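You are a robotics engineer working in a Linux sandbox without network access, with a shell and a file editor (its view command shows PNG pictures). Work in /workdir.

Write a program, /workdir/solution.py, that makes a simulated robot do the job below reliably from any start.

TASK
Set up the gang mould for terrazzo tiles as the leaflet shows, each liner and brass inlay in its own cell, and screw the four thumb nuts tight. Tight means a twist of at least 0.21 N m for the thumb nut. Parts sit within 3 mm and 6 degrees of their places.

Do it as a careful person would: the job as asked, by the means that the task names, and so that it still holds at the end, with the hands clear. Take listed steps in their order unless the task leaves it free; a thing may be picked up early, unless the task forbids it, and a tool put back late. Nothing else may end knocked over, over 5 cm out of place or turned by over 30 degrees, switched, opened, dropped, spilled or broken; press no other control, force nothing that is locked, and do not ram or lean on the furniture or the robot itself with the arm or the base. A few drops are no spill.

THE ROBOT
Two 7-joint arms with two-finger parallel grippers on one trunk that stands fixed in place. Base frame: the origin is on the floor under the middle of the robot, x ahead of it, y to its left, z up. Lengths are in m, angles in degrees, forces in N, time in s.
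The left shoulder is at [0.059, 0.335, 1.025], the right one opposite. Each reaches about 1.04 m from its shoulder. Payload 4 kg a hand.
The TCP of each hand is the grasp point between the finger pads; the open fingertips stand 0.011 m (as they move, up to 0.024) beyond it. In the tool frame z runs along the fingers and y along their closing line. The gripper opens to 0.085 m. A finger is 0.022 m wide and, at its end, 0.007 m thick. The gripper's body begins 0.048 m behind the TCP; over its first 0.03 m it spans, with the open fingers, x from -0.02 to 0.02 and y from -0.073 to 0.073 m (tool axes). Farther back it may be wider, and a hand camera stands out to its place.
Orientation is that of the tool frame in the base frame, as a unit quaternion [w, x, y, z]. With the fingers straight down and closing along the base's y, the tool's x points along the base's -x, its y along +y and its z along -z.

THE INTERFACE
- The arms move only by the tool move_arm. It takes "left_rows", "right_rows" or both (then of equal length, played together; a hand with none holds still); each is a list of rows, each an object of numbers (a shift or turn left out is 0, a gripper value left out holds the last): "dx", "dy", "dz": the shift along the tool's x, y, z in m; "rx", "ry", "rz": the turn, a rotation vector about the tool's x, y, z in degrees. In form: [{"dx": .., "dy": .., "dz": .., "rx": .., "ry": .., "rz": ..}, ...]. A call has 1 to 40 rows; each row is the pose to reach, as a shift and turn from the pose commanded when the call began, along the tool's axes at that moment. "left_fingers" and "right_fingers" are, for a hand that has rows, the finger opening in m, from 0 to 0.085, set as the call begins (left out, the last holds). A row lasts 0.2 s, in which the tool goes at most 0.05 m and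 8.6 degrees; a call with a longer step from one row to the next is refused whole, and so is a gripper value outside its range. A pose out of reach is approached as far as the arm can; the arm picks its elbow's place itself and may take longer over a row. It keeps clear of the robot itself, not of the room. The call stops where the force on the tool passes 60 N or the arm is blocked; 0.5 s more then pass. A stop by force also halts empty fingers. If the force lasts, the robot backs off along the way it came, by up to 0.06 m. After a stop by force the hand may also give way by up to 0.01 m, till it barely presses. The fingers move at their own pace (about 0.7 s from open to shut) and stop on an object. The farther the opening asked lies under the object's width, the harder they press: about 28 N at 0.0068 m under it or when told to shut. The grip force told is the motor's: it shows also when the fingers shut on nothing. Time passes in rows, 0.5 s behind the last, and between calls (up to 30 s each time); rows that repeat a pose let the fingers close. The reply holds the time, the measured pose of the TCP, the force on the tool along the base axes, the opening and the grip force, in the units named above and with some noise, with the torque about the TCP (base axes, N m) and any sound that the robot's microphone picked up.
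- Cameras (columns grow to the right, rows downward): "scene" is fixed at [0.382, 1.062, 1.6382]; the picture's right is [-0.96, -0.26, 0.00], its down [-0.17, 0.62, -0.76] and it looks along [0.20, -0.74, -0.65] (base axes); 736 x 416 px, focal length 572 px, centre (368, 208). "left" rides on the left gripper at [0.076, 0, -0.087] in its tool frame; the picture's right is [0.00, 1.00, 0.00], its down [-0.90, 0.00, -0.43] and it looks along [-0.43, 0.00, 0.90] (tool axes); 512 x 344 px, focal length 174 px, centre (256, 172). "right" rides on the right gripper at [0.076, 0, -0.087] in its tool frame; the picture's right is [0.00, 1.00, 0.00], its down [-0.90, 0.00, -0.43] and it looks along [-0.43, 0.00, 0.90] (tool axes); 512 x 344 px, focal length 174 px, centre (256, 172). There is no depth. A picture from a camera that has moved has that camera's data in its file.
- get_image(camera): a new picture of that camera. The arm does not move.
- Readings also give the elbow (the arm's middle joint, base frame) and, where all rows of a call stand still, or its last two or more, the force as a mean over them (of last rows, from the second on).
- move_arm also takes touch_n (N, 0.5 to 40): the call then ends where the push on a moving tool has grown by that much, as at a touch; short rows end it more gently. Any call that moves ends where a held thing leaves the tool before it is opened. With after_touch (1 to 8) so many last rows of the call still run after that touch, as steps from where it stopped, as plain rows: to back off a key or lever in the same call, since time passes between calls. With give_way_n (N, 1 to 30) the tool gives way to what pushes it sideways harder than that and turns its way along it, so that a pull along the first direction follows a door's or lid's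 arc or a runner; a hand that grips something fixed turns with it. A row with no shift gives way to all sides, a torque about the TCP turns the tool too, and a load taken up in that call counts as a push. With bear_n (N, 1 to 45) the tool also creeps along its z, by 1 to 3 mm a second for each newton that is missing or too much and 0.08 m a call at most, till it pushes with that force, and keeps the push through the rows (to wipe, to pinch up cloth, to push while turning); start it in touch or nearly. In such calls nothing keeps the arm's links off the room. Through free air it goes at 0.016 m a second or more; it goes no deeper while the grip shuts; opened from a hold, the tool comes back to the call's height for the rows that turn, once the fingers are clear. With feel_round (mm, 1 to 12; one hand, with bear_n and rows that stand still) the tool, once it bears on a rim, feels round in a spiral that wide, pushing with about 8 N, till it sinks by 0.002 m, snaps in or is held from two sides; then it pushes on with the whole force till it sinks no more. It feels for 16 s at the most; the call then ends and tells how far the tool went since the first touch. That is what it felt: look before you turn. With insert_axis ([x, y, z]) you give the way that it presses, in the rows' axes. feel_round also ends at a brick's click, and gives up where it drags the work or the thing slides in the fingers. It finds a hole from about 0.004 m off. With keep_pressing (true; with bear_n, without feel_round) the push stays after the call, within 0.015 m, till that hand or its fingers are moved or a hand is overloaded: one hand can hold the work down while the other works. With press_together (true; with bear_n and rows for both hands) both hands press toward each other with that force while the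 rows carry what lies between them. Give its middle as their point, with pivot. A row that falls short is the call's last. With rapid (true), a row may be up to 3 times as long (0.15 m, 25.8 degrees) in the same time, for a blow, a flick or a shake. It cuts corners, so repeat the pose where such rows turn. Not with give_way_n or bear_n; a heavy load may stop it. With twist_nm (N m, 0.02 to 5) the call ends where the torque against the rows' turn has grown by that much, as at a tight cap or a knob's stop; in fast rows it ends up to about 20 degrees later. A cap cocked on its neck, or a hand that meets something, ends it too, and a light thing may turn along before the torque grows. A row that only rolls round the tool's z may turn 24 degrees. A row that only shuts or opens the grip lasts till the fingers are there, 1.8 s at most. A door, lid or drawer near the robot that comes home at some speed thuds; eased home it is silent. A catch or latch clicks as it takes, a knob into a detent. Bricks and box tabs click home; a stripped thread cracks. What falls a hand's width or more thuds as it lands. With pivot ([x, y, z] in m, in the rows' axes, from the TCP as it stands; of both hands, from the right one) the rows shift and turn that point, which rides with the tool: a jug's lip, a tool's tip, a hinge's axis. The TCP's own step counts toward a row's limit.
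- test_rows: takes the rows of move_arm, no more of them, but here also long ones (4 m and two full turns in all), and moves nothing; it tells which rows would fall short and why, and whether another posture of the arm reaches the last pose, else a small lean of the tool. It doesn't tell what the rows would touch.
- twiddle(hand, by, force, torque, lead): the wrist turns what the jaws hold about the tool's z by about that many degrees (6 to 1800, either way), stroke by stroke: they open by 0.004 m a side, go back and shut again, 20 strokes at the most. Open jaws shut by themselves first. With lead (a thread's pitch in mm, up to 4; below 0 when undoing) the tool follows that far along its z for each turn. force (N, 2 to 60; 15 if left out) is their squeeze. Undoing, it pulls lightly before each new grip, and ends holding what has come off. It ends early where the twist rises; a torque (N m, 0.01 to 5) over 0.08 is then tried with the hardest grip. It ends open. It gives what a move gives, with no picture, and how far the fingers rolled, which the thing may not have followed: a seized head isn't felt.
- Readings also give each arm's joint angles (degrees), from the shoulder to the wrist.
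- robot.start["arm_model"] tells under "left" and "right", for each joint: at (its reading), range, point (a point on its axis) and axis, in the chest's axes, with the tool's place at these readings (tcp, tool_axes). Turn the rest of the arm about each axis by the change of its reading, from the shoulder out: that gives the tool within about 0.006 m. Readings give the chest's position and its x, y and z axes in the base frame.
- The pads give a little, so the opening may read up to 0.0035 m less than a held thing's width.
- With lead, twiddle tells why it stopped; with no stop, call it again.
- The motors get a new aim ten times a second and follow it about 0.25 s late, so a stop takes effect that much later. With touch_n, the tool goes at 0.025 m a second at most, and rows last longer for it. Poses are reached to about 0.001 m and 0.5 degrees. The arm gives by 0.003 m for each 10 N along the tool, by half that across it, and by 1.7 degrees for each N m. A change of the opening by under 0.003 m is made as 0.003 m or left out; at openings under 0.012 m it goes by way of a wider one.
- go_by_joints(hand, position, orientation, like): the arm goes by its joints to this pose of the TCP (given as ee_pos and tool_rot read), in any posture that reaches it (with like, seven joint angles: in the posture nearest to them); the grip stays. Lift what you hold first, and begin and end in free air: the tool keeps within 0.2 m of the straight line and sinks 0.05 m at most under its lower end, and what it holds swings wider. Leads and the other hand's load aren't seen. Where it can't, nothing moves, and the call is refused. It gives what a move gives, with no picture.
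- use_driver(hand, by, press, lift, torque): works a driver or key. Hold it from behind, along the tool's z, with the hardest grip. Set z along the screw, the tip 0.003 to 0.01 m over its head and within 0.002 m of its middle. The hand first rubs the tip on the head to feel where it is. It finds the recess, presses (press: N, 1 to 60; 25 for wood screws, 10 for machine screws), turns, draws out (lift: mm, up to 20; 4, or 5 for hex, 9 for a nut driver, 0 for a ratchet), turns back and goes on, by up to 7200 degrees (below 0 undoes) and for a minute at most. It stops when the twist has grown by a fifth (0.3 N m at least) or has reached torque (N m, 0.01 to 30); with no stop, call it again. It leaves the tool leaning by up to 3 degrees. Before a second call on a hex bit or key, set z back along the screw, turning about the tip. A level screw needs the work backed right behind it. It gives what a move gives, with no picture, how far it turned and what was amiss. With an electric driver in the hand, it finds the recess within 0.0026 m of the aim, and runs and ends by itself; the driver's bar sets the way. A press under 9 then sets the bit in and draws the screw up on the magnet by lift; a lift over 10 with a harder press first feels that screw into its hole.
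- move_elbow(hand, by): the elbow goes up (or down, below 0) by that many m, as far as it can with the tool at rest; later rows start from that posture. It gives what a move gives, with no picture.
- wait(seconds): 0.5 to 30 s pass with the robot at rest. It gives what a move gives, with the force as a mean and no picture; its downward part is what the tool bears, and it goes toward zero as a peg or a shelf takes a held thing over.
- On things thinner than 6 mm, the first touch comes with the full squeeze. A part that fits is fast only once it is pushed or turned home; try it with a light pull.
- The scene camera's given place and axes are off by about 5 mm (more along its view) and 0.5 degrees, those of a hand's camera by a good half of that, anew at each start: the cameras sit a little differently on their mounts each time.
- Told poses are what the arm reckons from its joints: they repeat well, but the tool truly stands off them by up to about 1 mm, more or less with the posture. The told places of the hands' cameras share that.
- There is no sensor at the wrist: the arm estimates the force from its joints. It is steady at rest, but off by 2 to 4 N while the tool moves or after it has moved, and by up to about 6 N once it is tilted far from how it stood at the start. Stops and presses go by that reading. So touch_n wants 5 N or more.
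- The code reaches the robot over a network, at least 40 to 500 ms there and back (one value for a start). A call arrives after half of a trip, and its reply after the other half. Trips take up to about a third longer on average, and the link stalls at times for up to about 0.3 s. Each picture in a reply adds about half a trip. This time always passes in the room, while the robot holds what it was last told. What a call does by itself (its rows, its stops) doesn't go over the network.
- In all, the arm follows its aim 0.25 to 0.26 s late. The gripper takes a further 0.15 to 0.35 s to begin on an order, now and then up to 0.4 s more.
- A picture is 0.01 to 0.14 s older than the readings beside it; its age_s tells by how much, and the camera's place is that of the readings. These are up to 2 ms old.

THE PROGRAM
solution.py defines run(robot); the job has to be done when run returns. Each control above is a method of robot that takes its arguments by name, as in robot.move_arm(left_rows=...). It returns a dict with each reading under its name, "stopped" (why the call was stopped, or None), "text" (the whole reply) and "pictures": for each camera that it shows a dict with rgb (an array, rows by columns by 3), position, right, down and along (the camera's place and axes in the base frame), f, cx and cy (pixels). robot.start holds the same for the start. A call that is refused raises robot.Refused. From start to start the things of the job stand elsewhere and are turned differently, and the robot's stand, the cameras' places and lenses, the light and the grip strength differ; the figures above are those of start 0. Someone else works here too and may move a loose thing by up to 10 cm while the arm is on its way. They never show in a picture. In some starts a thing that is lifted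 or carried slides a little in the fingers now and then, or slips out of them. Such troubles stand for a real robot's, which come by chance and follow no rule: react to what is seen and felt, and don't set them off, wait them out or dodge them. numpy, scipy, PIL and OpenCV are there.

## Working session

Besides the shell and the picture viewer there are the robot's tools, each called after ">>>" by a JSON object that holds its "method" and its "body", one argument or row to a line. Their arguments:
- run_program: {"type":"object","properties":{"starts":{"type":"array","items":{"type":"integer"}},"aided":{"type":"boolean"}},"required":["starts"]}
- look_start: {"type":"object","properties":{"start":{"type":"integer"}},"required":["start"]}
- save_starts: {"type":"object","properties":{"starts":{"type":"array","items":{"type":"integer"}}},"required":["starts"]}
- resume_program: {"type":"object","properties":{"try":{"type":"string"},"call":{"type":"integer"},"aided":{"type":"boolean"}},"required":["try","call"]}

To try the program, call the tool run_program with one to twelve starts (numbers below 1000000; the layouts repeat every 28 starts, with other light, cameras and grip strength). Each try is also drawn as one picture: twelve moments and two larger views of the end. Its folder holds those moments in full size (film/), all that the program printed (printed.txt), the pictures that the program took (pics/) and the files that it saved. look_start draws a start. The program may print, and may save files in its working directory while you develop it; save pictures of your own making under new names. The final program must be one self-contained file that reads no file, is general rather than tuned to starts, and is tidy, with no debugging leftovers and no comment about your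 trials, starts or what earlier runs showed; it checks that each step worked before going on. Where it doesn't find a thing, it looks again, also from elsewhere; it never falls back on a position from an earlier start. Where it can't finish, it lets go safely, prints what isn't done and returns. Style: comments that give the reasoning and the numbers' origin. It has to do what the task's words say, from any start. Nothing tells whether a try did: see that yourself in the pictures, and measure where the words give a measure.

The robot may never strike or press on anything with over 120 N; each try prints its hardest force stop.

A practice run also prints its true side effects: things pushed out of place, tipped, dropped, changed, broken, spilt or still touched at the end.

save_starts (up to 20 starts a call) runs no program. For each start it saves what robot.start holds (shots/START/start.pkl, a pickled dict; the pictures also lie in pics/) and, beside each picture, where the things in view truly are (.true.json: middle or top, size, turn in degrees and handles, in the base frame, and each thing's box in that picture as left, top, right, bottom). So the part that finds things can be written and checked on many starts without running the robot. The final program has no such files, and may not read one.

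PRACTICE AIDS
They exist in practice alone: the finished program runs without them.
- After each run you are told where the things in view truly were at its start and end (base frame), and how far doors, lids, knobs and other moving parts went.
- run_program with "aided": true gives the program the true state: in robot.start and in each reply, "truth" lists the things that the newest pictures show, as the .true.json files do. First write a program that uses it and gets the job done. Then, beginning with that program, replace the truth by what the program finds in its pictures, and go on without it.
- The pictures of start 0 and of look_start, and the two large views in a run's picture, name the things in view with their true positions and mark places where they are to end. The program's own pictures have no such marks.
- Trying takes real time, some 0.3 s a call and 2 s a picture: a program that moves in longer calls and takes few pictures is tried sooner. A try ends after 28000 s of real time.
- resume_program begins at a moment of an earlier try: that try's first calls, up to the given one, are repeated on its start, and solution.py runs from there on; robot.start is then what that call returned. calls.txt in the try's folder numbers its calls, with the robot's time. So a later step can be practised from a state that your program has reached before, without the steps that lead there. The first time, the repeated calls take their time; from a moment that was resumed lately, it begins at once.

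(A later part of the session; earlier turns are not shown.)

```bash
cd /workdir && ls && wc -l src/*.py && cat mk.sh && cat final.py && ls runs | tail -8
```

```text
brief.sh
cases.py
dev
ed.py
excases.txt
final.py
found.pkl
found_0.pkl
found_1.pkl
found_11.pkl
found_13.pkl
found_14.pkl
found_19.pkl
found_2.pkl
found_22.pkl
found_24.pkl
found_3.pkl
found_7.pkl
found_8.pkl
geo.py
h1.pkl
h2.pkl
held.pkl
lint.py
m0.pkl
m0l.pkl
mk.sh
mont.py
o0.txt
o1.txt
o2.txt
off.py
p1.py
p10.py
p11.py
p12.py
p13.py
p14.py
p15.py
p16.py
p2.py
p3.py
p4.py
p5.py
p6.py
p7.py
p8.py
p9.py
pad.pkl
pics
rp.sh
runs
shots
solution.py
src
src_029b
src_030b
src_032b
src_035b
src_036b
src_038
src_041
start0
t1.py
t10.py
t11.py
t12.py
t13.py
t14.py
t15.py
t16.py
t17.py
t18.py
t19.py
t2.py
t20.py
t21.py
t22.py
t23.py
t24.py
t25.py
t26.py
t27.py
t28.py
t29.py
t3.py
t30.py
t31.py
t32.py
t33.py
t34.py
t35.py
t36.py
t4.py
t40.py
t41.py
t42.py
t43.py
t44.py
t45.py
t46.py
t47.py
t48.py
t49.py
t5.py
t50.py
t51.py
t52.py
t53.py
t54.py
t55.py
t56.py
t57.py
t58.py
t59.py
t6.py
t60.py
t61.py
t62.py
t63.py
t7.py
t70.py
t71.py
t72.py
t73.py
t74.py
t75.py
t76.py
t77.py
t78.py
t79.py
t8.py
t80.py
t81.py
t82.py
t83.py
t84.py
t85.py
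t86.py
t87.py
t88.py
t89.py
t9.py
t90.py
t91.py
t92.py
t93.py
t94.py
t95.py
t96.py
t97.py
tones.pkl
tr.sh
truth.py
v
   226 src/10_geometry.py
   139 src/20_models.py
   107 src/25_kinds.py
   280 src/30_vision.py
   244 src/35_find.py
   178 src/37_strays.py
   203 src/40_arms.py
   358 src/50_plan.py
    67 src/55_seats.py
   234 src/60_bench.py
   556 src/70_job.py
    12 src/80_run.py
  2604 total
cd /workdir; cat src/*.py dev/rec.py "$@" > solution.py; python3 -c "import ast;ast.parse(open('solution.py').read())"
# builds the final solution.py from src, without the development hooks
import glob,re,ast
s=''.join(open(f).read() for f in sorted(glob.glob('/workdir/src/*.py')))
s=s.replace('def note(*words):\n    pass\n\n\n','')
s=''.join(l for l in s.splitlines(True) if not re.match(r'\s+(note|state|dump)\(',l))
s=s.replace('        if not self.bench.things:\n            self.persist(self.begin)\n            self.persist(self.slide_base)\n','        self.persist(self.begin)\n        self.persist(self.slide_base)\n')
s=s.replace('for number in range(max(int(THREAD','for _ in range(max(int(THREAD')
ast.parse(s); open('/workdir/solution.py','w').write(s); print(len(s.splitlines()),'lines')
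039_start133
040_start130
041_start123
041_start125
041_start126
041_start131
041_start134
041_start137
```

```bash
cd /workdir && cat src/10_geometry.py src/20_models.py src/25_kinds.py
```

```text
"""Sets up the gang mould for terrazzo tiles as its leaflet shows.

The hand cameras scan the bench, and edge models of the parts are fitted to the pictures. Both
hands slide the base a little nearer. Then the sides, liners, inlays, dividers, straps and nuts
go in, in the leaflet's order: each part is looked at before it is gripped, again in the
fingers, lowered by touch and checked in its place. The nuts are turned till the twist rises.
After any trouble the bench is scanned anew; a fallen part is sought, stood up and taken again.
"""

import functools
import itertools

import cv2
import numpy as np
from scipy.spatial import ConvexHull, KDTree
from scipy.spatial.transform import Rotation

MM = 0.001
DEG = np.pi / 180
X, Y, Z = np.eye(3)


# ---------------------------------------------------------------------------
# Poses (4 x 4 matrices)
# ---------------------------------------------------------------------------

def shift(x=0.0, y=0.0, z=0.0):
    pose = np.eye(4)
    pose[:3, 3] = x, y, z
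    return pose


def turn(axis, degrees):
    pose = np.eye(4)
    pose[:3, :3] = Rotation.from_rotvec(np.asarray(axis, float) * degrees * DEG).as_matrix()
    return pose


def flat(x, y, z, yaw):
    return shift(x, y, z) @ turn(Z, yaw)


def inv(pose):
    out = np.eye(4)
    out[:3, :3] = pose[:3, :3].T
    out[:3, 3] = -pose[:3, :3].T @ pose[:3, 3]
    return out


def apply(pose, points):
    return np.asarray(points, float) @ pose[:3, :3].T + pose[:3, 3]


def from_step(step):
    """The pose for a step: a shift in m and a rotation vector in radians."""
    pose = shift(*step[:3])
    pose[:3, :3] = Rotation.from_rotvec(step[3:]).as_matrix()
    return pose


def to_step(pose):
    return np.r_[pose[:3, 3], Rotation.from_matrix(pose[:3, :3]).as_rotvec()]


def apart(a, b):
    """Distance in m and angle in degrees between two poses."""
    step = to_step(inv(a) @ b)
    return np.linalg.norm(step[:3]), np.linalg.norm(step[3:]) / DEG


def yaw_of(pose):
    return np.arctan2(pose[1, 0] - pose[0, 1], pose[0, 0] + pose[1, 1]) / DEG


def tilt_of(pose):
    return np.arccos(np.clip(pose[2, 2], -1, 1)) / DEG


def upright(pose):
    return tilt_of(pose) < 1


def askew(pose):
    """More tilted than a bar that has tipped over a batten of its rack."""
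    return tilt_of(pose) > 8


def levelled(pose):
    return flat(*pose[:3, 3], yaw_of(pose))


def raised(pose, height):
    return shift(z=height) @ pose


def wrap(degrees, period=360.0):
    return (degrees + period / 2) % period - period / 2


def unit(v):
    return v / np.maximum(np.linalg.norm(v, axis=-1, keepdims=True), 1e-12)


# ---------------------------------------------------------------------------
# Shapes: convex solids (what blocks a view or a finger) and edges (what a
# picture shows)
# ---------------------------------------------------------------------------

class Solid:
    """The convex hull of some points. One may look through it along its `bore`, another solid."""

    def __init__(self, corners, bore=None):
        self.corners, self.bore = np.asarray(corners, float), bore
        planes = ConvexHull(self.corners).equations
        planes = planes[np.unique(planes.round(6) + 0.0, axis=0, return_index=True)[1]]
        self.normals, self.offsets = planes[:, :3], planes[:, 3]
        self.middle = (self.corners.min(0) + self.corners.max(0)) / 2
        self.radius = np.linalg.norm(self.corners - self.middle, axis=1).max()

    def moved(self, pose):
        return Solid(apply(pose, self.corners), self.bore and self.bore.moved(pose))

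    def gap(self, points):
        """How far the points are outside (below zero: inside)."""
        return (points @ self.normals.T + self.offsets).max(-1)

    def span(self, eye, points, grow):
        """Where sight lines enter and leave the solid, as shares of the way from the eye to the points."""
        start = self.normals @ eye + self.offsets - grow
        slope = (points - eye) @ self.normals.T
        at = -start / np.where(np.abs(slope) < 1e-12, 1e-12, slope)
        return np.where(slope < 0, at, 0.0).max(1), np.where(slope >= 0, at, 1.0).min(1).clip(max=1.0)

    def hides(self, eye, points):
        """Which points the solid hides from the eye. It is shrunk a little, so as not to hide its own edges."""
        enters, leaves = self.span(eye, points, -0.25 * MM)
        first, last = self.bore.span(eye, points, 0.25 * MM) if self.bore else (1.0, 0.0)
        return (enters < leaves) & ((enters < first) | (leaves > last))


def cover(solid, spacing, faces=True):
    """Points on a solid's faces, or only along its edges and diagonals."""
    count = int(2 * solid.radius / spacing) + 1
    shares = np.array([(i, j, count - i - j) for i in range(count + 1) for j in range(count + 1 - i)]) / count
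    shares = shares if faces else shares[shares.min(1) == 0]
    points = (shares @ solid.corners[ConvexHull(solid.corners).simplices]).reshape(-1, 3)
    points = np.r_[solid.corners, points]
    return points[np.unique((points / spacing).round(), axis=0, return_index=True)[1]]


def rectangle(length, width, x=0.0, y=0.0):
    return np.array([(-1, -1), (1, -1), (1, 1), (-1, 1)]) * (length / 2, width / 2) + (x, y)


def polygon(radius, corners=24, x=0.0, y=0.0, first=0.0):
    a = first * DEG + np.arange(corners) * 2 * np.pi / corners
    return radius * np.c_[np.cos(a), np.sin(a)] + (x, y)


def prism(outline, low, high):
    return [(x, y, z) for x, y in outline for z in (low, high)]


class Shape:
    """A part's model. It is described in mm and kept in m."""

    SPACING = 1.5  # mm between edge samples: about two pixels from close by

    def __init__(self):
        self.solids, self.middles, self.radii = [], np.zeros((0, 3)), np.zeros(0)
        # per sample: point, direction, the normals of the two faces that meet
        # there, the length that it stands for, and 1 if it shows only as a contour
        self.samples = np.zeros((0, 14))
        self.vague = []   # the solids that show edges which the model leaves out

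    def edge(self, a, b, face_a, face_b, contour=False):
        a, b = np.asarray(a, float), np.asarray(b, float)
        length = np.linalg.norm(b - a)
        count = max(1, int(round(length / self.SPACING)))
        points = a + np.outer((np.arange(count) + 0.5) / count, b - a)
        rest = np.r_[unit(b - a), face_a, face_b, length / count * MM, contour]
        self.samples = np.r_[self.samples, np.c_[points * MM, np.tile(rest, (count, 1))]]

    def rim(self, outline, z, face=Z, inward=False):
        """The edge where walls along an anticlockwise outline meet a level face."""
        for a, b in zip(outline, np.roll(outline, -1, 0)):
            wall = unit(np.array([b[1] - a[1], a[0] - b[0], 0.0]))
            self.edge((*a, z), (*b, z), face, -wall if inward else wall)
        return self

    def walls(self, outline, low, high, smooth=False):
        """The upright edges of a prism; those of a round one show only as its contour."""
        sides = np.roll(outline, -1, 0) - outline
        normals = unit(np.c_[sides[:, 1], -sides[:, 0], np.zeros(len(sides))])
        for i, corner in enumerate(outline):
            self.edge((*corner, low), (*corner, high), normals[i - 1], normals[i], smooth)
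        return self

    def add(self, solid):
        self.solids.append(solid)
        self.middles, self.radii = np.r_[self.middles, [solid.middle]], np.r_[self.radii, solid.radius]
        return self

    def lump(self, corners):
        """A convex solid of which only the room that it takes matters."""
        return self.add(Solid(np.asarray(corners, float) * MM))

    def solid(self, outline, low, high):
        return self.lump(prism(outline, low, high))

    def block(self, outline, low, high, smooth=False):
        self.rim(outline, high).rim(outline, low, -Z).walls(outline, low, high, smooth)
        return self.solid(outline, low, high)

    def hole(self, diameter, x, y, z):
        return self.rim(polygon(diameter / 2, 16, x, y), z, inward=True)

    def join(self, other, pose):
        """Add another shape's edges and solids at a pose."""
        samples = other.samples.copy()
        samples[:, :12] = (samples[:, :12].reshape(-1, 4, 3) @ pose[:3, :3].T).reshape(-1, 12)
        samples[:, :3] += pose[:3, 3]
        self.samples = np.r_[self.samples, samples]
        for solid in other.solids:
            self.add(solid.moved(pose))
        return self


# ---------------------------------------------------------------------------
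# The hand
# ---------------------------------------------------------------------------

CAMERA = shift(0.076, 0.0, -0.087) @ turn(Y, -25.45) @ turn(Z, 90)   # in the tool frame
PAD = (22, 37.5)   # mm: width and length of a finger's pad


def tip_ahead(opening):
    """How far the fingertips stand beyond the TCP: they swing on 57.5 mm links."""
    sideways = 0.037 - (0.0854 - opening) / 2
    return 0.011 + np.sqrt(0.0575 ** 2 - sideways ** 2) - 0.044


@functools.cache
def hand_at(opening):
    """The gripper and its camera in the tool frame, at an opening in whole mm."""
    tip, half = tip_ahead(opening * MM) / MM, opening / 2
    hand = Shape().lump(prism(rectangle(40, 76), -80, -52))
    for s in (-1, 1):
        hand.lump(prism(rectangle(22, 7, 0, s * (half + 3.5)), tip - PAD[1], tip))
        back = [(x, y, tip - z) for x in (-11, 11) for y, z in ((3, 13), (7.5, 13))]
        back += [(x, y, tip - z) for x in (-14, 14) for y, z in ((3, 38), (21, 34), (32, 50), (3, 52))]
        link = [(x, y, tip - z) for x in (-19.5, 19.5) for y, z in ((1, 44), (32, 48))]
        link += [(x, y - half, z) for x in (-19.5, 19.5)
                 for y, z in ((7, -78), (max(68, half + 32), -85))]
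        for corners in (back, link):
            hand.lump([(x, s * (half + y), z) for x, y, z in corners])
    hand.in_view = list(hand.solids)
    hand.lump(prism(polygon(39, 12), -300, -82))
    return hand.lump(prism(rectangle(72, 46, 70, 0), -130, -76))


def hand_shape(opening):
    return hand_at(int(round(opening / MM)))


def pad_edges(opening):
    """The edges of the two pads that the hand's camera sees, as measured in its pictures."""
    pads, tip, half = Shape(), tip_ahead(opening) / MM, opening / 2 / MM
    for s in (-1, 1):
        for a, b in (((9.9, 2, -2.6), (9.9, 6.5, -2.6)), ((9.9, 2, -37), (9.9, 6.5, -37)),
                     ((9.9, 7.2, -2.5), (9.9, 7.2, -35.5)), ((9.9, 1.8, -3.5), (9.9, 1.8, -34.5)),
                     ((7, 0.7, 1.05), (-9, 0.7, 1.05)), ((-12.4, 0.7, -4.5), (-12.4, 0.7, -33.5))):
            pads.edge(*[(x, s * (half + y), tip + z) for x, y, z in (a, b)], X, X)
    return pads.samples


# ---------------------------------------------------------------------------
# The parts. Sizes (mm) are measured in close pictures; every part's frame lies
# in the middle of its foot, with z up.
# ---------------------------------------------------------------------------

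PLATE, SIDE, STRAP, LINER, BOSS, INLAY, NUT = 11, 28, 8, 9, 15, 19, 14   # heights
STUD_TOP, PIN_TOP = 55, 36.5
TOP = PLATE + SIDE + STRAP   # where the nuts bear
STUDS = [(x, y) for y in (-50, 50) for x in (-87, 87)]
PITCH = 58              # from cell to cell
PIN_Y, BOSS_Y = 24, -8
BAR = (256, 30.2)       # outline of the sides and the straps
HOLE = 8.5              # diameter of all holes
HUB = 4                 # a nut's teeth begin this far above its foot
THREAD = 2150           # degrees from a nut's first hold on its stud to the strap (7.5 mm at 1.25 mm a turn)
CELLS = {"red": -1.5, "blue": -0.5, "green": 0.5, "yellow": 1.5}   # leaflet, pins away
FORMS = {"red": "round", "blue": "square", "yellow": "hexagon"}
BOSSES = {"red": 28.1, "blue": 24.6, "yellow": 26.7}   # widths across the flats


def form(name, width, y=0.0):
    """The outline of a boss or an inlay, by its width across the flats."""
    corners, first = {"round": (24, 0), "square": (4, 45), "hexagon": (6, 30)}[name]
    return polygon(width / 2 / np.cos(np.pi / corners), corners, 0, y, first)


def base_shape():
    shape = Shape().block(rectangle(279.4, 149.4), 0, PLATE)
    for x, y in STUDS:
        shape.block(polygon(3.7, 12, x, y), PLATE, STUD_TOP, smooth=True)
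    for cell in CELLS.values():
        shape.block(polygon(4, 12, cell * PITCH, PIN_Y), PLATE, PIN_TOP, smooth=True)
    return shape


def side_shape():
    """The slots face +y."""
    corners, face, floor = rectangle(*BAR), BAR[1] / 2, 9.5
    slots = [(slot * PITCH + x, y) for slot in (2, 1, 0, -1, -2)
             for x, y in ((4.3, face), (4.3, floor), (-4.3, floor), (-4.3, face))]
    outline = np.r_[corners[:3], slots, corners[3:]]
    shape = Shape().rim(outline, SIDE).rim(outline, 0, -Z).walls(outline, 0, SIDE)
    shape.solid(rectangle(BAR[0], face + floor, 0, (floor - face) / 2), 0, SIDE)
    for low, high in ((-128, -120.3), (-111.7, -62.3), (-53.7, -4.3)):
        for s in (-1, 1):
            shape.solid(rectangle(high - low, BAR[1], s * (low + high) / 2), 0, SIDE)
    for x, _ in STUDS[:2]:
        shape.hole(HOLE, x, 0, SIDE)
    return shape


def strap_shape():
    shape = Shape().block(rectangle(*BAR), 0, STRAP)
    for x, _ in STUDS[:2]:
        shape.hole(HOLE, x, 0, STRAP)
    return shape


def liner_shape(colour):
    shape = Shape().block(rectangle(48.2, 68.2), 0, LINER).hole(HOLE, 0, PIN_Y, LINER)
    if colour in FORMS:
        return shape.block(form(FORMS[colour], BOSSES[colour], BOSS_Y), LINER, BOSS, colour == "red")
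    # Green has rounded ribs instead, whose edges seem to shift with the light.
    shape.vague = shape.solid(rectangle(44, 44, 0, -9), LINER, 11).solids[-1:]
    return shape


def inlay_shape(name):
    """A tube. Inside, its wall fades into the shadow at its foot, which so seems a little wider."""
    outer = {"round": 34, "square": 30, "hexagon": 32.4}[name]
    shape = Shape().block(form(name, outer), 0, INLAY, name == "round")
    shape.solids[0].bore = Shape().solid(form(name, outer - 4), 0, INLAY).solids[0]
    return shape.rim(form(name, outer - 5), INLAY, inward=True).rim(form(name, outer - 4), 0, inward=True)


def divider_shape():
    shape = Shape().block(rectangle(78.8, 7.7), 0, 27).block(rectangle(32.5, 7.7), 27, 41)
    x, _, z = shape.samples[:, :3].T / MM
    shape.samples = shape.samples[(abs(x) > 16.3) | (abs(z - 27) > 0.1)]   # tab and body are flush
    return shape


def nut_shape():
    """A star of twelve teeth on a low brass hub."""
    teeth, gaps = polygon(15.4, 12), polygon(13.1, 12, first=15)
    star = np.stack([teeth, gaps], 1).reshape(-1, 2)
    shape = Shape().rim(star, NUT).rim(star, HUB, -Z).hole(HOLE, 0, 0, NUT)
    shape.rim(polygon(9.2, 16), 0, -Z).rim(polygon(HOLE / 2, 16), 0, -Z, inward=True)
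    return shape.solid(polygon(13.5, 12), HUB, NUT).solid(polygon(9.2, 12), 0, HUB)


class Kind:
    """A sort of part: its model, colour and count, and the turn that leaves it looking the same."""

    def __init__(self, name, shape, colour, count, period):
        self.name, self.shape, self.colour, self.count, self.period = name, shape, colour, count, period
        self.corners = np.concatenate([solid.corners for solid in shape.solids])
        # Points scattered through the body: each must show the part's colour.
        scatter = np.random.default_rng(0).uniform(self.corners.min(0), self.corners.max(0), (900, 3))
        inside = np.min([solid.gap(scatter) for solid in shape.solids], 0) < -1.0 * MM
        self.body = scatter[inside][:40]
        self.size = np.ptp(self.corners, axis=0)
        self.middle = self.size * (0, 0, 0.5)
        self.hull, self.reversible = Solid(self.corners), colour in ("white", "brass") or name == "strap"
        self.rivals = [self]   # the kinds that only a close look tells from this one

    def skin(self):
        """Points all over the surface, so close that no stud fits between them."""
        return np.concatenate([cover(solid, 5 * MM) for solid in self.shape.solids])


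BASE = Kind("base", base_shape(), "grey", 1, 360)
SIDES = Kind("slotted side", side_shape(), "white", 2, 360)
STRAPS = Kind("strap", strap_shape(), "grey", 2, 180)
DIVIDERS = Kind("divider", divider_shape(), "grey", 5, 180)
NUTS = Kind("thumb nut", nut_shape(), "dark", 4, 30)
LINERS = {colour: Kind(colour + " liner", liner_shape(colour), colour, 1, 360) for colour in CELLS}
INLAYS = {colour: Kind(name + " inlay", inlay_shape(name), "brass", 1,
                       {"round": 0, "square": 90, "hexagon": 60}[name])
          for colour, name in FORMS.items()}
for inlay in INLAYS.values():
    inlay.rivals = list(INLAYS.values())

# The boards on which the parts are laid out (taken to reach into the bench, so that a depth
# in them counts from their top). The rack has two battens; each divider stands in a cradle.
TRAY = Kind("board", Shape().solid(rectangle(280, 240), -20, 9), "wood", 1, 180)
LINER_TRAY = Kind("liner board", Shape().solid(rectangle(100, 310), -20, 9), "wood", 1, 180)
RACK = Kind("rack", Shape().solid(rectangle(280, 240), -20, 9).solid(rectangle(11, 228, -52), 9, 17)
            .solid(rectangle(11, 228, 52), 9, 17), "wood", 1, 180)
CRADLE = Kind("cradle", Shape().solid(rectangle(60, 4, 0, 6.5), 0, 8).solid(rectangle(60, 4, 0, -6.5), 0, 8),
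              "wood", 5, 180)

TABLE, FRONT = 0.740, 0.502          # the bench's top and its near edge
BOARD = TABLE + 9 * MM               # the top of the boards


def rested(kind, pose, level):
    """The pose, raised or lowered till the part's lowest corner is on a level."""
    return raised(pose, level - apply(pose, kind.corners)[:, 2].min())


class Thing:
    def __init__(self, kind, pose, sure=True):
        self.kind, self.pose = kind, pose
        self.sure = sure   # False while it takes a look from all sides to tell how it lies

    @property
    def middle(self):
        return apply(self.pose, self.kind.middle)


class Room:
    """Everything that a hand could run into."""

    # Behind the parts stand the leaflet, which leans back, and a cloth: hands keep out.
    BACK = Shape().lump([(x + lean, y, z) for x in (915, 1400) for y in (-900, 900)
                         for lean, z in ((0, 785), (100, 1100))])

    def __init__(self, things, misses=()):
        self.misses = misses   # tool poses at which a grip has failed
        placed = [(thing.kind.shape, thing.pose) for thing in things] + [(self.BACK, np.eye(4))]
        self.planes, boxes = [], []
        for shape, pose in placed:
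            for solid in shape.solids:
                self.planes.append(np.c_[solid.normals, solid.offsets] @ inv(pose))
                corners = apply(pose, solid.corners)
                boxes.append((corners.min(0) - 0.01, corners.max(0) + 0.01))
        self.lows, self.highs = np.swapaxes(boxes, 0, 1)

    def gaps(self, points):
        """How far each point is from the nearest thing, up to 10 mm."""
        shape, points = points.shape[:-1], points.reshape(-1, 3)
        gaps = np.minimum(points[:, 2] - TABLE, 0.01)
        for i in np.flatnonzero(((self.lows < points.max(0)) & (self.highs > points.min(0))).all(1)):
            near = np.flatnonzero(((points > self.lows[i]) & (points < self.highs[i])).all(1))
            planes = self.planes[i]
            gaps[near] = np.minimum(gaps[near], (points[near] @ planes[:, :3].T + planes[:, 3]).max(1))
        return gaps.reshape(shape)

    def bears(self, kind, pose):
        """How likely a part is to rest in this pose: best if sunk into nothing and borne on all sides."""
        points = apply(pose, kind.skin)
        gaps = self.gaps(points)
        feet = (points[gaps < 3 * MM, :2] / MM).astype(np.float32)
        if gaps.min() < -4 * MM or not len(feet):
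            return 0.6
        middle = apply(pose, kind.middle)[:2] / MM
        return 1.0 if cv2.pointPolygonTest(cv2.convexHull(feet), middle.tolist(), True) > -4 else 0.75

    def lay(self, kind, pose):
        """The pose, raised or lowered by up to 3 mm onto what bears the part's lowest points."""
        points = apply(pose, kind.skin)
        gaps = self.gaps(points[points[:, 2] < points[:, 2].min() + 0.3 * MM])
        gaps = gaps[np.abs(gaps) < 3 * MM]
        return raised(pose, -np.median(gaps)) if len(gaps) else pose
```

```bash
cd /workdir && cat src/40_arms.py src/55_seats.py src/60_bench.py
```

```text
# ---------------------------------------------------------------------------
# The arms
# ---------------------------------------------------------------------------

HANDS = ("left", "right")
SIGN = {"left": 1, "right": -1}          # the right arm is the left one's mirror image
DOWN = turn(Y, 180)                      # fingers down, camera toward the robot
UPPER_ARM, FOREARM, WRIST = 0.4208, 0.3143, 0.3095   # lengths, from the arm model
REACH = 0.731                            # shoulder to wrist, with the elbow still bent by 12 degrees
OPEN = 0.085


def shoulder(hand):
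    return np.array([0.06, 0.33 * SIGN[hand], 1.025])


def posture(hand, tools):
    """For tool poses (one or many): shoulder-to-wrist distance and joint angles, elbow up."""
    mirror = np.array([1, SIGN[hand], 1])
    axes = tools[..., :3, :3] * mirror * mirror[:, None]
    way = (tools[..., :3, 3] - WRIST * tools[..., :3, 2] - shoulder(hand)) * mirror
    stretch = np.linalg.norm(way, axis=-1)
    span = np.clip(stretch, 0.2, UPPER_ARM + FOREARM - 1e-4)
    heading = np.arctan2(way[..., 1], way[..., 0])
    lift = np.arccos(way[..., 2] / stretch) - np.arccos(
        (UPPER_ARM ** 2 + span ** 2 - FOREARM ** 2) / (2 * UPPER_ARM * span))
    bend = np.arccos((span ** 2 - UPPER_ARM ** 2 - FOREARM ** 2) / (2 * UPPER_ARM * FOREARM))
    forearm = Rotation.from_euler("ZY", np.stack([heading, lift + bend], -1).reshape(-1, 2))
    wrist = np.swapaxes(forearm.as_matrix().reshape(axes.shape), -1, -2) @ axes
    joints = [-heading, lift, 0 * lift, bend, np.arctan2(wrist[..., 1, 2], wrist[..., 0, 2]),
              np.arccos(np.clip(wrist[..., 2, 2], -1, 1)), np.arctan2(-wrist[..., 2, 1], wrist[..., 2, 0])]
    return stretch, np.stack(joints, -1) / DEG


def tool_pose(position, twist, lean=np.zeros(3)):
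    """Fingers down, leant by a rotation vector and then twisted about the vertical (degrees)."""
    return shift(*position) @ turn(Z, twist) @ turn(lean, 1) @ DOWN


def twist_and_lean(tool):
    twist = yaw_of(tool @ DOWN)
    return twist, to_step(turn(Z, -twist) @ tool @ DOWN)[3:] / DEG


def within_reach(hand, tool):
    """The tool pose, drawn level toward the shoulder as far as its reach demands."""
    way = tool[:3, 3] - WRIST * tool[:3, 2] - shoulder(hand)
    level = np.linalg.norm(way[:2])
    excess = level - np.sqrt(max(REACH ** 2 - way[2] ** 2, 0.01))
    return shift(*(-way[:2] / level * excess)) @ tool if excess > 0 else tool


def path(hand, start, goal, pace=0.04, swing=8.0):
    """Poses from start to goal, at most `pace` m and `swing` degrees apart."""
    (twist, lean), (last_twist, last_lean) = twist_and_lean(start), twist_and_lean(goal)
    # The last joint cannot go round, so the twist goes the way that this joint has to.
    change = posture(hand, goal)[1] - posture(hand, start)[1]
    wanted = -SIGN[hand] * (change[6] + change[0] + 0.5 * change[4])
    twisting = wanted + wrap(last_twist - twist - wanted)
    if max(apart(start, goal) / np.array([0.1, 15])) < 1:
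        twisting = wrap(twisting)
    way, leaning = goal[:3, 3] - start[:3, 3], last_lean - lean
    angle = np.hypot(np.linalg.norm(leaning), twisting)
    for count in itertools.count(int(max(np.linalg.norm(way) / pace, angle / swing)) + 1):
        poses = [within_reach(hand, tool_pose(
            start[:3, 3] + share * way, twist + share * twisting, lean + share * leaning))
            for share in np.arange(1, count + 1) / count]
        steps = np.array([apart(a, b) for a, b in zip([start] + poses, poses)])
        if (steps.max(0) < (0.049, 8.5)).all() or count > 150:   # a row's limits
            return poses


def passable(hand, poses, spare=4):
    """Whether the wrist can follow these poses: off its stops and never straight, with degrees to spare."""
    wrist = posture(hand, np.array(poses))[1][:, 4:]
    return ((np.abs(wrist) + spare < (154, 117, 172)).all() and wrist[:, 1].min() - spare > 8
            and (np.abs(np.diff(wrist, axis=0)) < 35).all())


def abreast(poses, point):
    """The pose on the way through the poses that is nearest to a point."""
    way = [a @ from_step(share * to_step(inv(a) @ b))
           for a, b in zip(poses, poses[1:]) for share in np.linspace(0, 1, 21)]
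    return min(way, key=lambda pose: np.linalg.norm(pose[:3, 3] - point))


class Arm:
    """One arm with its gripper and camera."""

    STICK = spread(0.3, 0.3, 0.3, 0.12, 0.12, 0.12)   # how far the tool comes to rest off its aim

    def __init__(self, robot, hand, readings):
        self.robot, self.hand, self.readings = robot, hand, readings
        self.lens, self.home = Lens(), self.pose
        self.resync()

    @property
    def pose(self):
        w, x, y, z = self.readings[self.hand + "_tool_rot"]
        pose = shift(*self.readings[self.hand + "_ee_pos"])
        pose[:3, :3] = Rotation.from_quat([x, y, z, w]).as_matrix()
        return pose

    @property
    def joints(self):
        return np.array(self.readings[self.hand + "_joint angles"])

    @property
    def opening(self):
        return self.readings[self.hand + "_gripper_width"]

    @property
    def force(self):
        mean = self.readings.get(self.hand + "_mean force")
        return np.array(mean or self.readings[self.hand + "_force"])

    def record(self, reply):
        for hand in HANDS:
            self.readings.pop(hand + "_mean force", None)
        self.readings.update(reply)
        return reply["stopped"]

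    def resync(self, aim=None):
        """Rows count from the commanded pose; where a call has lost track of it, take a guess."""
        self.aim, self.doubt = self.pose if aim is None else aim, np.diag((3 * self.STICK) ** 2)

    def follow(self, goal):
        """Keep track of the commanded pose over a free move, with a Kalman filter.

        Rows are relative, so a slight error of the aim's turn grows into a shift on a
        long move; and a single reading is off by as much as the joints stick.
        """
        back = inv(goal) @ self.aim
        carry = np.kron(np.eye(2), back[:3, :3])
        carry[:3, 3:] = np.cross(back[:3, 3], back[:3, :3].T).T
        doubt = carry @ self.doubt @ carry.T + np.diag((0.3 * self.STICK) ** 2)
        gain = doubt @ np.linalg.inv(doubt + np.diag(self.STICK ** 2))
        self.aim = goal @ from_step(gain @ to_step(inv(goal) @ self.pose))
        self.doubt = doubt - gain @ doubt
        if self.is_off(goal):
            self.resync()

    def is_off(self, goal):
        return max(apart(goal, self.pose) / np.array([3 * MM, 2])) > 1

    def rows(self, poses):
        steps = [to_step(inv(self.aim) @ pose) / (1, 1, 1, DEG, DEG, DEG) for pose in poses]
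        return [dict(zip(("dx", "dy", "dz", "rx", "ry", "rz"), map(float, step))) for step in steps]

    def play(self, poses, fingers=None, free=True, **options):
        """Go through the poses, one a row; returns why the arm stopped early, if it did."""
        if fingers is not None:
            options[self.hand + "_fingers"] = float(np.clip(fingers, 0.0, OPEN))
        while poses:
            # A call has 40 rows at most, and a row's rotation must stay under half a turn.
            count = next((i for i, pose in enumerate(poses[:40])
                          if apart(self.aim, pose)[1] > 170), min(len(poses), 40))
            batch, poses = poses[:count], poses[count:]
            options[self.hand + "_rows"] = self.rows(batch)
            stopped = self.record(self.robot.move_arm(**options))
            if stopped and "touch_n" in options:   # the command stays on the way, abreast of the tool
                self.resync(abreast([self.aim] + batch, self.pose[:3, 3]))
            elif stopped or "bear_n" in options:
                self.resync()
            elif "out of reach" in self.readings["text"] and self.is_off(batch[-1]):
                self.resync()
                stopped = "the arm fell short"
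            elif free and not poses:
                self.follow(batch[-1])
            else:
                self.aim = batch[-1]
            if stopped:
                return stopped
        return None

    def move(self, *goals, pace=0.04, **options):
        poses = []
        for goal in goals:
            poses += path(self.hand, poses[-1] if poses else self.aim, goal, pace)
        return self.play(poses + poses[-1:], **options)

    def press(self, *goals, pace, force):
        """A move that may end in contact; tells whether the push grew to this force."""
        return self.move(*goals, pace=pace, touch_n=force, free=False) and self.readings["stopped"]

    def swing(self, goal):
        """Go by the joints into the elbow-up posture, which leaves the wrist the most play."""
        goal = within_reach(self.hand, goal)
        x, y, z, w = Rotation.from_matrix(goal[:3, :3]).as_quat()
        try:
            self.record(self.robot.go_by_joints(
                hand=self.hand, position=goal[:3, 3].tolist(), orientation=[w, x, y, z],
                like=posture(self.hand, goal)[1].tolist()))
        except self.robot.Refused:
            return False
        self.resync()
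        return True

    def look(self):
        picture = self.robot.get_image(camera=self.hand)["pictures"][self.hand]
        return View(picture, self.lens, self.opening)


# ---------------------------------------------------------------------------
# The leaflet: where each part goes, in the order of its steps
# ---------------------------------------------------------------------------

class Seat:
    """A place in the mould.

    `entry` is how far above it a part first meets what guides it, and `rest` how far above
    it the hand may have to leave the part.
    """

    def __init__(self, name, kind, x, y, z, yaw, entry, rest=0.0, on=None):
        self.name, self.kind, self.on = name, kind, on
        self.local, self.entry, self.rest = flat(x * MM, y * MM, z * MM, yaw), entry * MM, rest * MM
        self.thing = None   # the part that sits here
        self.turned, self.tight = 0.0, False   # of a nut: degrees so far, and whether it has met the torque

    @property
    def done(self):
        return self.tight if self.kind is NUTS else self.thing is not None


def leaflet():
    """The seats, step by step, in the base's frame (an inlay's in its liner's)."""
    lines = {"pin side": STUDS[-1][1], "plain side": STUDS[0][1]}
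    liners = {colour: Seat(colour + " liner", LINERS[colour], cell * PITCH, 0, PLATE, 0, PIN_TOP - PLATE)
              for colour, cell in CELLS.items()}
    return [
        [Seat("slotted side, " + name, SIDES, 0, y, PLATE, 180 * (y > 0), STUD_TOP - PLATE)
         for name, y in lines.items()],
        # Green has no boss to hold it by, so it comes first, while it has no neighbours.
        [liners[colour] for colour in ("green", "red", "blue", "yellow")],
        [Seat(kind.name, kind, 0, BOSS_Y, LINER, 0, BOSS - LINER, on=liners[colour])
         for colour, kind in INLAYS.items()],
        [Seat(f"divider {slot + 3}", DIVIDERS, slot * PITCH, 0, PLATE, 90, SIDE) for slot in range(-2, 3)],
        # A strap is so thin that the fingertips may land on the side before it does.
        [Seat("strap, " + name, STRAPS, 0, y, PLATE + SIDE, 0, STUD_TOP - PLATE - SIDE, 2.2)
         for name, y in lines.items()],
        # A nut sinks by 1.7 mm over the stud's tapered end; from there on it has to be turned.
        [Seat(f"thumb nut {i + 1}", NUTS, x, y, TOP, 0, STUD_TOP - TOP, STUD_TOP - TOP - 1.7)
         for i, (x, y) in enumerate(STUDS)],
    ]


def working_place(base, room):
    """Where to slide the base so that the hands reach its far side best.

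    It stays within 43 mm and 12 degrees of where it was, and 4 mm off other things.
    """
    rim = np.array([(*point, 0) for point in np.linspace(
        rectangle(*BASE.size[:2]), np.roll(rectangle(*BASE.size[:2]), 1, 0), 30).reshape(-1, 2)])
    rim = np.r_[rim + 5 * MM * Z, rim + PLATE * MM * Z]
    moves = [step for step in itertools.product(range(-42, 1, 2), range(-40, 41, 8), range(-12, 13, 2))
             if np.hypot(*step[:2]) < 43]
    poses = np.array([[shift(x * MM * share, y * MM * share) @ base @ turn(Z, yaw * share)
                       for share in (0.5, 1)] for x, y, yaw in moves])
    points = np.einsum("nsij,pj->nspi", poses[..., :3, :3], rim) + poses[..., None, :3, 3]
    least = min(4 * MM, room.gaps(apply(base, rim)).min())
    poses = poses[room.gaps(points).min((1, 2)) >= least, 1]
    far = np.sign(base[0, 1])
    seats = poses @ flat(0, far * STUDS[-1][1] * MM, PLATE * MM, 0)
    site = Site(grasps_of(SIDES, False), seats, room, 0.05)
    cost = np.minimum((site.costs + site.grasps.costs).min((0, 2)), 100 + 1000 * seats[:, 0, 3])
    way = np.array([apart(base, pose) for pose in poses])
    return poses[(cost + (way[:, 0] / 0.08) ** 2 + (way[:, 1] / 20) ** 2).argmin()]


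# ---------------------------------------------------------------------------
# What lies on the bench
# ---------------------------------------------------------------------------

# Kinds of one colour and size are looked for together, and the large ones first.
LARGE = [[BASE], [SIDES], [STRAPS], *([kind] for kind in LINERS.values()), [DIVIDERS]]
SMALL = [list(INLAYS.values()), [NUTS]]
PARTS = list(itertools.chain(*LARGE, *SMALL))[1:]


class Trouble(Exception):
    """A step did not go as it should."""


@functools.lru_cache(2)
def mould_with(seats):
    """The base and the parts in these seats as one body."""
    shape = Shape().join(BASE.shape, np.eye(4))
    for seat in seats:
        shape.join(seat.kind.shape, seat.on.local @ seat.local if seat.on else seat.local)
    return Kind("mould", shape, BASE.colour, 1, 360)


class Bench:
    """The things that have been found, and the leaflet's seats."""

    def __init__(self):
        self.things, self.steps = [], leaflet()
        self.seats = [seat for step in self.steps for seat in step]
        self.trails = {}     # by colour: where missing parts were last known to be
        self.searched = []   # kinds and points that have been examined since a part was last handled
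        self.misses = []     # tool poses at which a grip has failed
        self.begun = False   # once parts have been handled, they may have fallen

    def all_of(self, *kinds):
        return [thing for thing in self.things if thing.kind in kinds]

    def missing(self, kinds):
        return [kind for kind in kinds for _ in range(kind.count - len(self.all_of(kind)))]

    def loose(self, *kinds):
        return [thing for thing in self.all_of(*kinds) if all(seat.thing is not thing for seat in self.seats)]

    @property
    def parts(self):
        return [thing for thing in self.things if thing.kind.colour != "wood"]

    @property
    def base(self):
        return self.all_of(BASE)[0]

    @property
    def area(self):
        """Where to look for parts. The bench ends 0.6 m beside the base; the floor has their colours too."""
        area = BENCH.copy()
        for base in self.all_of(BASE):
            area[:, 1] = area[:, 1].clip(base.pose[1, 3] - 0.58, base.pose[1, 3] + 0.58)
        return area

    def place_of(self, seat):
        return (seat.on.thing if seat.on else self.base).pose @ seat.local

    def room(self, without=None):
        return Room([thing for thing in self.things if thing is not without], self.misses)

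    def around(self, pose, *without, reach=0.1):
        """The parts that may hide one at this pose from a camera."""
        return [(thing.kind.shape, thing.pose) for thing in self.parts if thing not in without
                and np.linalg.norm(thing.middle - pose[:3, 3]) < reach + thing.kind.size[0] / 2]

    def urgency(self, thing):
        """A part that lies on the mould is to be taken first, and one that lies under another last."""
        on_mould = (np.abs(apply(inv(self.base.pose), thing.middle)) < BASE.size / 2)[:2].all()
        covered = self.room(thing).gaps(apply(raised(thing.pose, 0.01), thing.kind.skin)).min() < -3 * MM
        return int(on_mould) - int(covered)

    def forget(self, thing, origin=None):
        """Count a part as missing: it is near where it was thought to be, or on its way there."""
        way = np.linspace(thing.middle if origin is None else origin[:3, 3], thing.middle, 20)
        self.trails.setdefault(thing.kind.colour, []).extend(way)
        self.things.remove(thing)
        for seat in self.seats:
            if seat.thing is thing:
                seat.thing, seat.turned = None, 0.0

    def find(self, kinds, views):
        """Look in the pictures for the parts of these kinds that are not yet known."""
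        missing, finds = self.missing(kinds), []
        if missing:
            room = self.room() if self.all_of(TRAY) else None   # of no use without the boards
            taken = [(thing.kind, thing.pose) for thing in self.parts]
            trail = self.trails.get(missing[0].colour) if self.begun else None
            for guess in guesses(missing[0], views, self.area, len(missing) + 4, taken, trail):
                finds += [(*identify(kind, guess, views, self.around(guess), room), kind)
                          for kind in dict.fromkeys(missing)]
        self.accept(finds, FOUND, False)

    def accept(self, finds, least, examined):
        """Take the best finds above a merit for true, unless they are known parts over again."""
        for score, pose, kind in sorted(finds, key=lambda find: -find[0]):
            if score > least and self.missing([kind]):
                if (Room(self.parts).gaps(apply(pose, kind.body) + 2 * MM * Z) < 0).mean() < 0.15:
                    self.things.append(Thing(kind, pose, examined or upright(pose) and not self.begun))
                    note("found", kind.name, pose)

    def find_boards(self, views):
        """Each board is looked for under what it carries at the start."""
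        for board, kinds in ((RACK, [STRAPS, SIDES]), (LINER_TRAY, LINERS.values()), (TRAY, [DIVIDERS])):
            load = np.array([thing.middle for thing in self.all_of(*kinds)])
            if len(load) and self.missing([board]):
                beside = [point for base in self.all_of(BASE) for point in apply(base.pose, BASE.corners[:8:2])]
                self.things.append(Thing(board, find_board(board, load, beside, views)))
                self.things += [Thing(CRADLE, thing.pose) for thing in self.all_of(*kinds) if board is TRAY]

    def find_all(self, views):
        """Check the known parts and look for all others, as they would lie if nothing had fallen."""
        built = any(seat.thing for seat in self.seats)
        if built:
            self.refit_mould(views, widely=True)
        for thing in self.loose(*PARTS, *[BASE] * (not built)):
            kind, near = thing.kind, best_views(thing.kind, thing.pose, views, 1)
            others, room, score = self.around(thing.pose, thing), self.room(thing), 0.0
            if near:
                score, thing.pose = follow_up(kind, thing.pose, near[0], others, room)
            if score < CLEARLY:
                note("gone", kind.name, score)
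                self.forget(thing)
        for group in LARGE:
            self.find(group, views)
        self.find_boards(views)
        for group in SMALL:
            self.find(group, views)

    def strays(self, kind, views):
        """New points at which a missing part may lie: where its colour shows, and where it was last."""
        def new(point):
            return all(other is not kind or np.linalg.norm(point[:2] - old[:2]) > 0.025
                       for other, old in self.searched)

        last = self.trails.get(kind.colour, [])
        trail = last if last and self.begun else last + [thing.middle for thing in self.all_of(TRAY, BASE)]
        # A part that falls mostly comes to rest within a hand's breadth; the search widens as it goes on.
        reach = max(0.1, 0.02 * sum(other is kind for other, _ in self.searched))
        if views:
            evidence = [Evidence(view, kind.colour, self.things) for view in views]
            yield from itertools.islice(filter(new, traces(kind, evidence, self.area, trail, reach)), 3)
            yield from filter(new, last[-1:])

    def examine(self, kind, point, views):
        """Merit, pose and kind of the missing part that best fits pictures from all round a point."""
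        if np.linalg.norm(point - self.base.middle) < 0.2 and kind is not BASE:
            self.refit_mould(views)
        evidence, room = [Evidence(view, kind.colour, self.things) for view in views], self.room()
        reach = kind.size.max() / 4 + 0.02
        self.searched.append((kind, point))
        point = next(traces(kind, evidence, np.array([point[:2] - reach, point[:2] + reach]), [point]), point)
        others, finds = self.around(shift(*point)), []
        for rival in dict.fromkeys(self.missing(kind.rivals)):
            score, pose = locate(rival, point, evidence, others, room)
            guess = flat(*apply(pose, rival.middle)[:2], BOARD, yaw_of(pose))
            finds += [(score, pose, rival), (*identify(rival, guess, views, others, room), rival)]
            for seat in self.seats:
                if seat.kind is rival and not seat.thing and (not seat.on or seat.on.thing):
                    place = raised(self.place_of(seat), seat.rest * (rival is NUTS))
                    if np.linalg.norm(place[:3, 3] - point) < reach:
                        fit = fit_shape(rival.shape, place, views, spread(1, 1, 0.5, 0.3, 0.3, 2), others)
                        finds.append((HABIT * merit(rival, fit, views, others), fit.pose, rival))
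        note("examined", kind.name, *[find[0] for find in finds], best(finds)[1])
        score, pose, kind = best(finds)
        # The folds of the cloth at the back can pass for a grey part.
        return score * (0.7 if pose[0, 3] > 0.885 else 1.0), room.lay(kind, pose), kind

    def confirm(self, thing, view):
        """Take a close look at a loose part; False if it is, or lies, other than was thought."""
        kind, was = thing.kind, thing.pose
        others, room = self.around(was, thing), self.room(thing)
        finds = [(*follow_up(kind, was, view, others, room), kind)]
        finds += [(*identify(rival, was, [view], others, room), rival) for rival in kind.rivals
                  if not askew(was) and (self.loose(rival) or self.missing([rival]))]
        note("confirm", kind.name, *[find[0] for find in finds], inv(was) @ best(finds)[1])
        score, pose, seen = best(finds)
        if score < FOUND:
            raise Trouble(f"the {kind.name} is not where it was")
        for other in self.loose(seen) if seen is not kind else ():
            other.kind = kind
        thing.kind, thing.pose = seen, min(alike(seen, pose), key=lambda pose: apart(was, pose)[1])
        thing.sure = upright(pose) == upright(was)
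        return seen is kind and max(apart(was, thing.pose) / np.array([4 * MM, 6])) < 1

    def move_mould(self, pose):
        """Give the base a new pose; what has been built on it goes along."""
        change, self.base.pose = pose @ inv(self.base.pose), pose
        for seat in self.seats:
            if seat.thing:
                seat.thing.pose = change @ seat.thing.pose

    def refit_mould(self, views, widely=False):
        """Fit the base with all that is built on it, but for the nuts, whose teeth may stand anyhow."""
        seats = tuple(seat for seat in self.seats if seat.thing and seat.kind is not NUTS)
        mould, was = mould_with(seats), self.base.pose
        others = self.around(was, self.base, *[seat.thing for seat in seats], reach=0.2)
        views, starts = best_views(mould, was, views, 3), [was]
        if widely:
            turned = [was @ turn(Z, yaw) for yaw in np.arange(-24, 25, 1.5)]
            starts += sweep(mould, turned, lattice(X, Y, (105, 105), 3), views, others)[:3]
        starts = [was] + [sweep(mould, [start], lattice(X, Y), views, others)[0] for start in starts]
        fits = [fit_shape(mould.shape, start, views, spread(3, 3, 0.1, 0.03, 0.03, 2), others)
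                for start in starts]
        support, fit = best([(fit.support * (HABIT if fit is fits[0] else 1), fit) for fit in fits])
        note("mould", *[fit.support for fit in fits], round(fit.length), inv(was) @ fit.pose)
        if support < 0.22:   # under half of what a true fit has
            raise Trouble("the mould is not where it was")
        self.move_mould(flat(*fit.pose[:2, 3], TABLE, yaw_of(fit.pose)))

    def adopt(self, seat):
        """Count a loose part as seated if it has come to lie in this seat, or a nut on its stud."""
        for thing in self.loose(seat.kind):
            rise = np.clip(thing.pose[2, 3] - self.place_of(seat)[2, 3], 0, seat.rest * (seat.kind is NUTS))
            for pose in alike(seat.kind, raised(self.place_of(seat), rise)):
                distance, angle = apart(pose, thing.pose)
                if distance < 3 * MM and (angle < 8 or seat.kind is NUTS and not askew(thing.pose)):
                    seat.thing, thing.pose = thing, pose
                    seat.turned = THREAD * (1 - rise / seat.rest) if seat.kind is NUTS else 0.0
        return seat.thing

    def seated(self, seat, views, play):
        """Fit the part in a seat within the given play; gives its merit and its offset."""
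        thing, others = seat.thing, self.around(seat.thing.pose, seat.thing)
        fit = fit_shape(thing.kind.shape, thing.pose, views, play, others)
        score = merit(thing.kind, fit, views, others)
        note("seated", seat.name, score, fit.support, round(fit.length), inv(thing.pose) @ fit.pose)
        return score, inv(thing.pose) @ fit.pose
```

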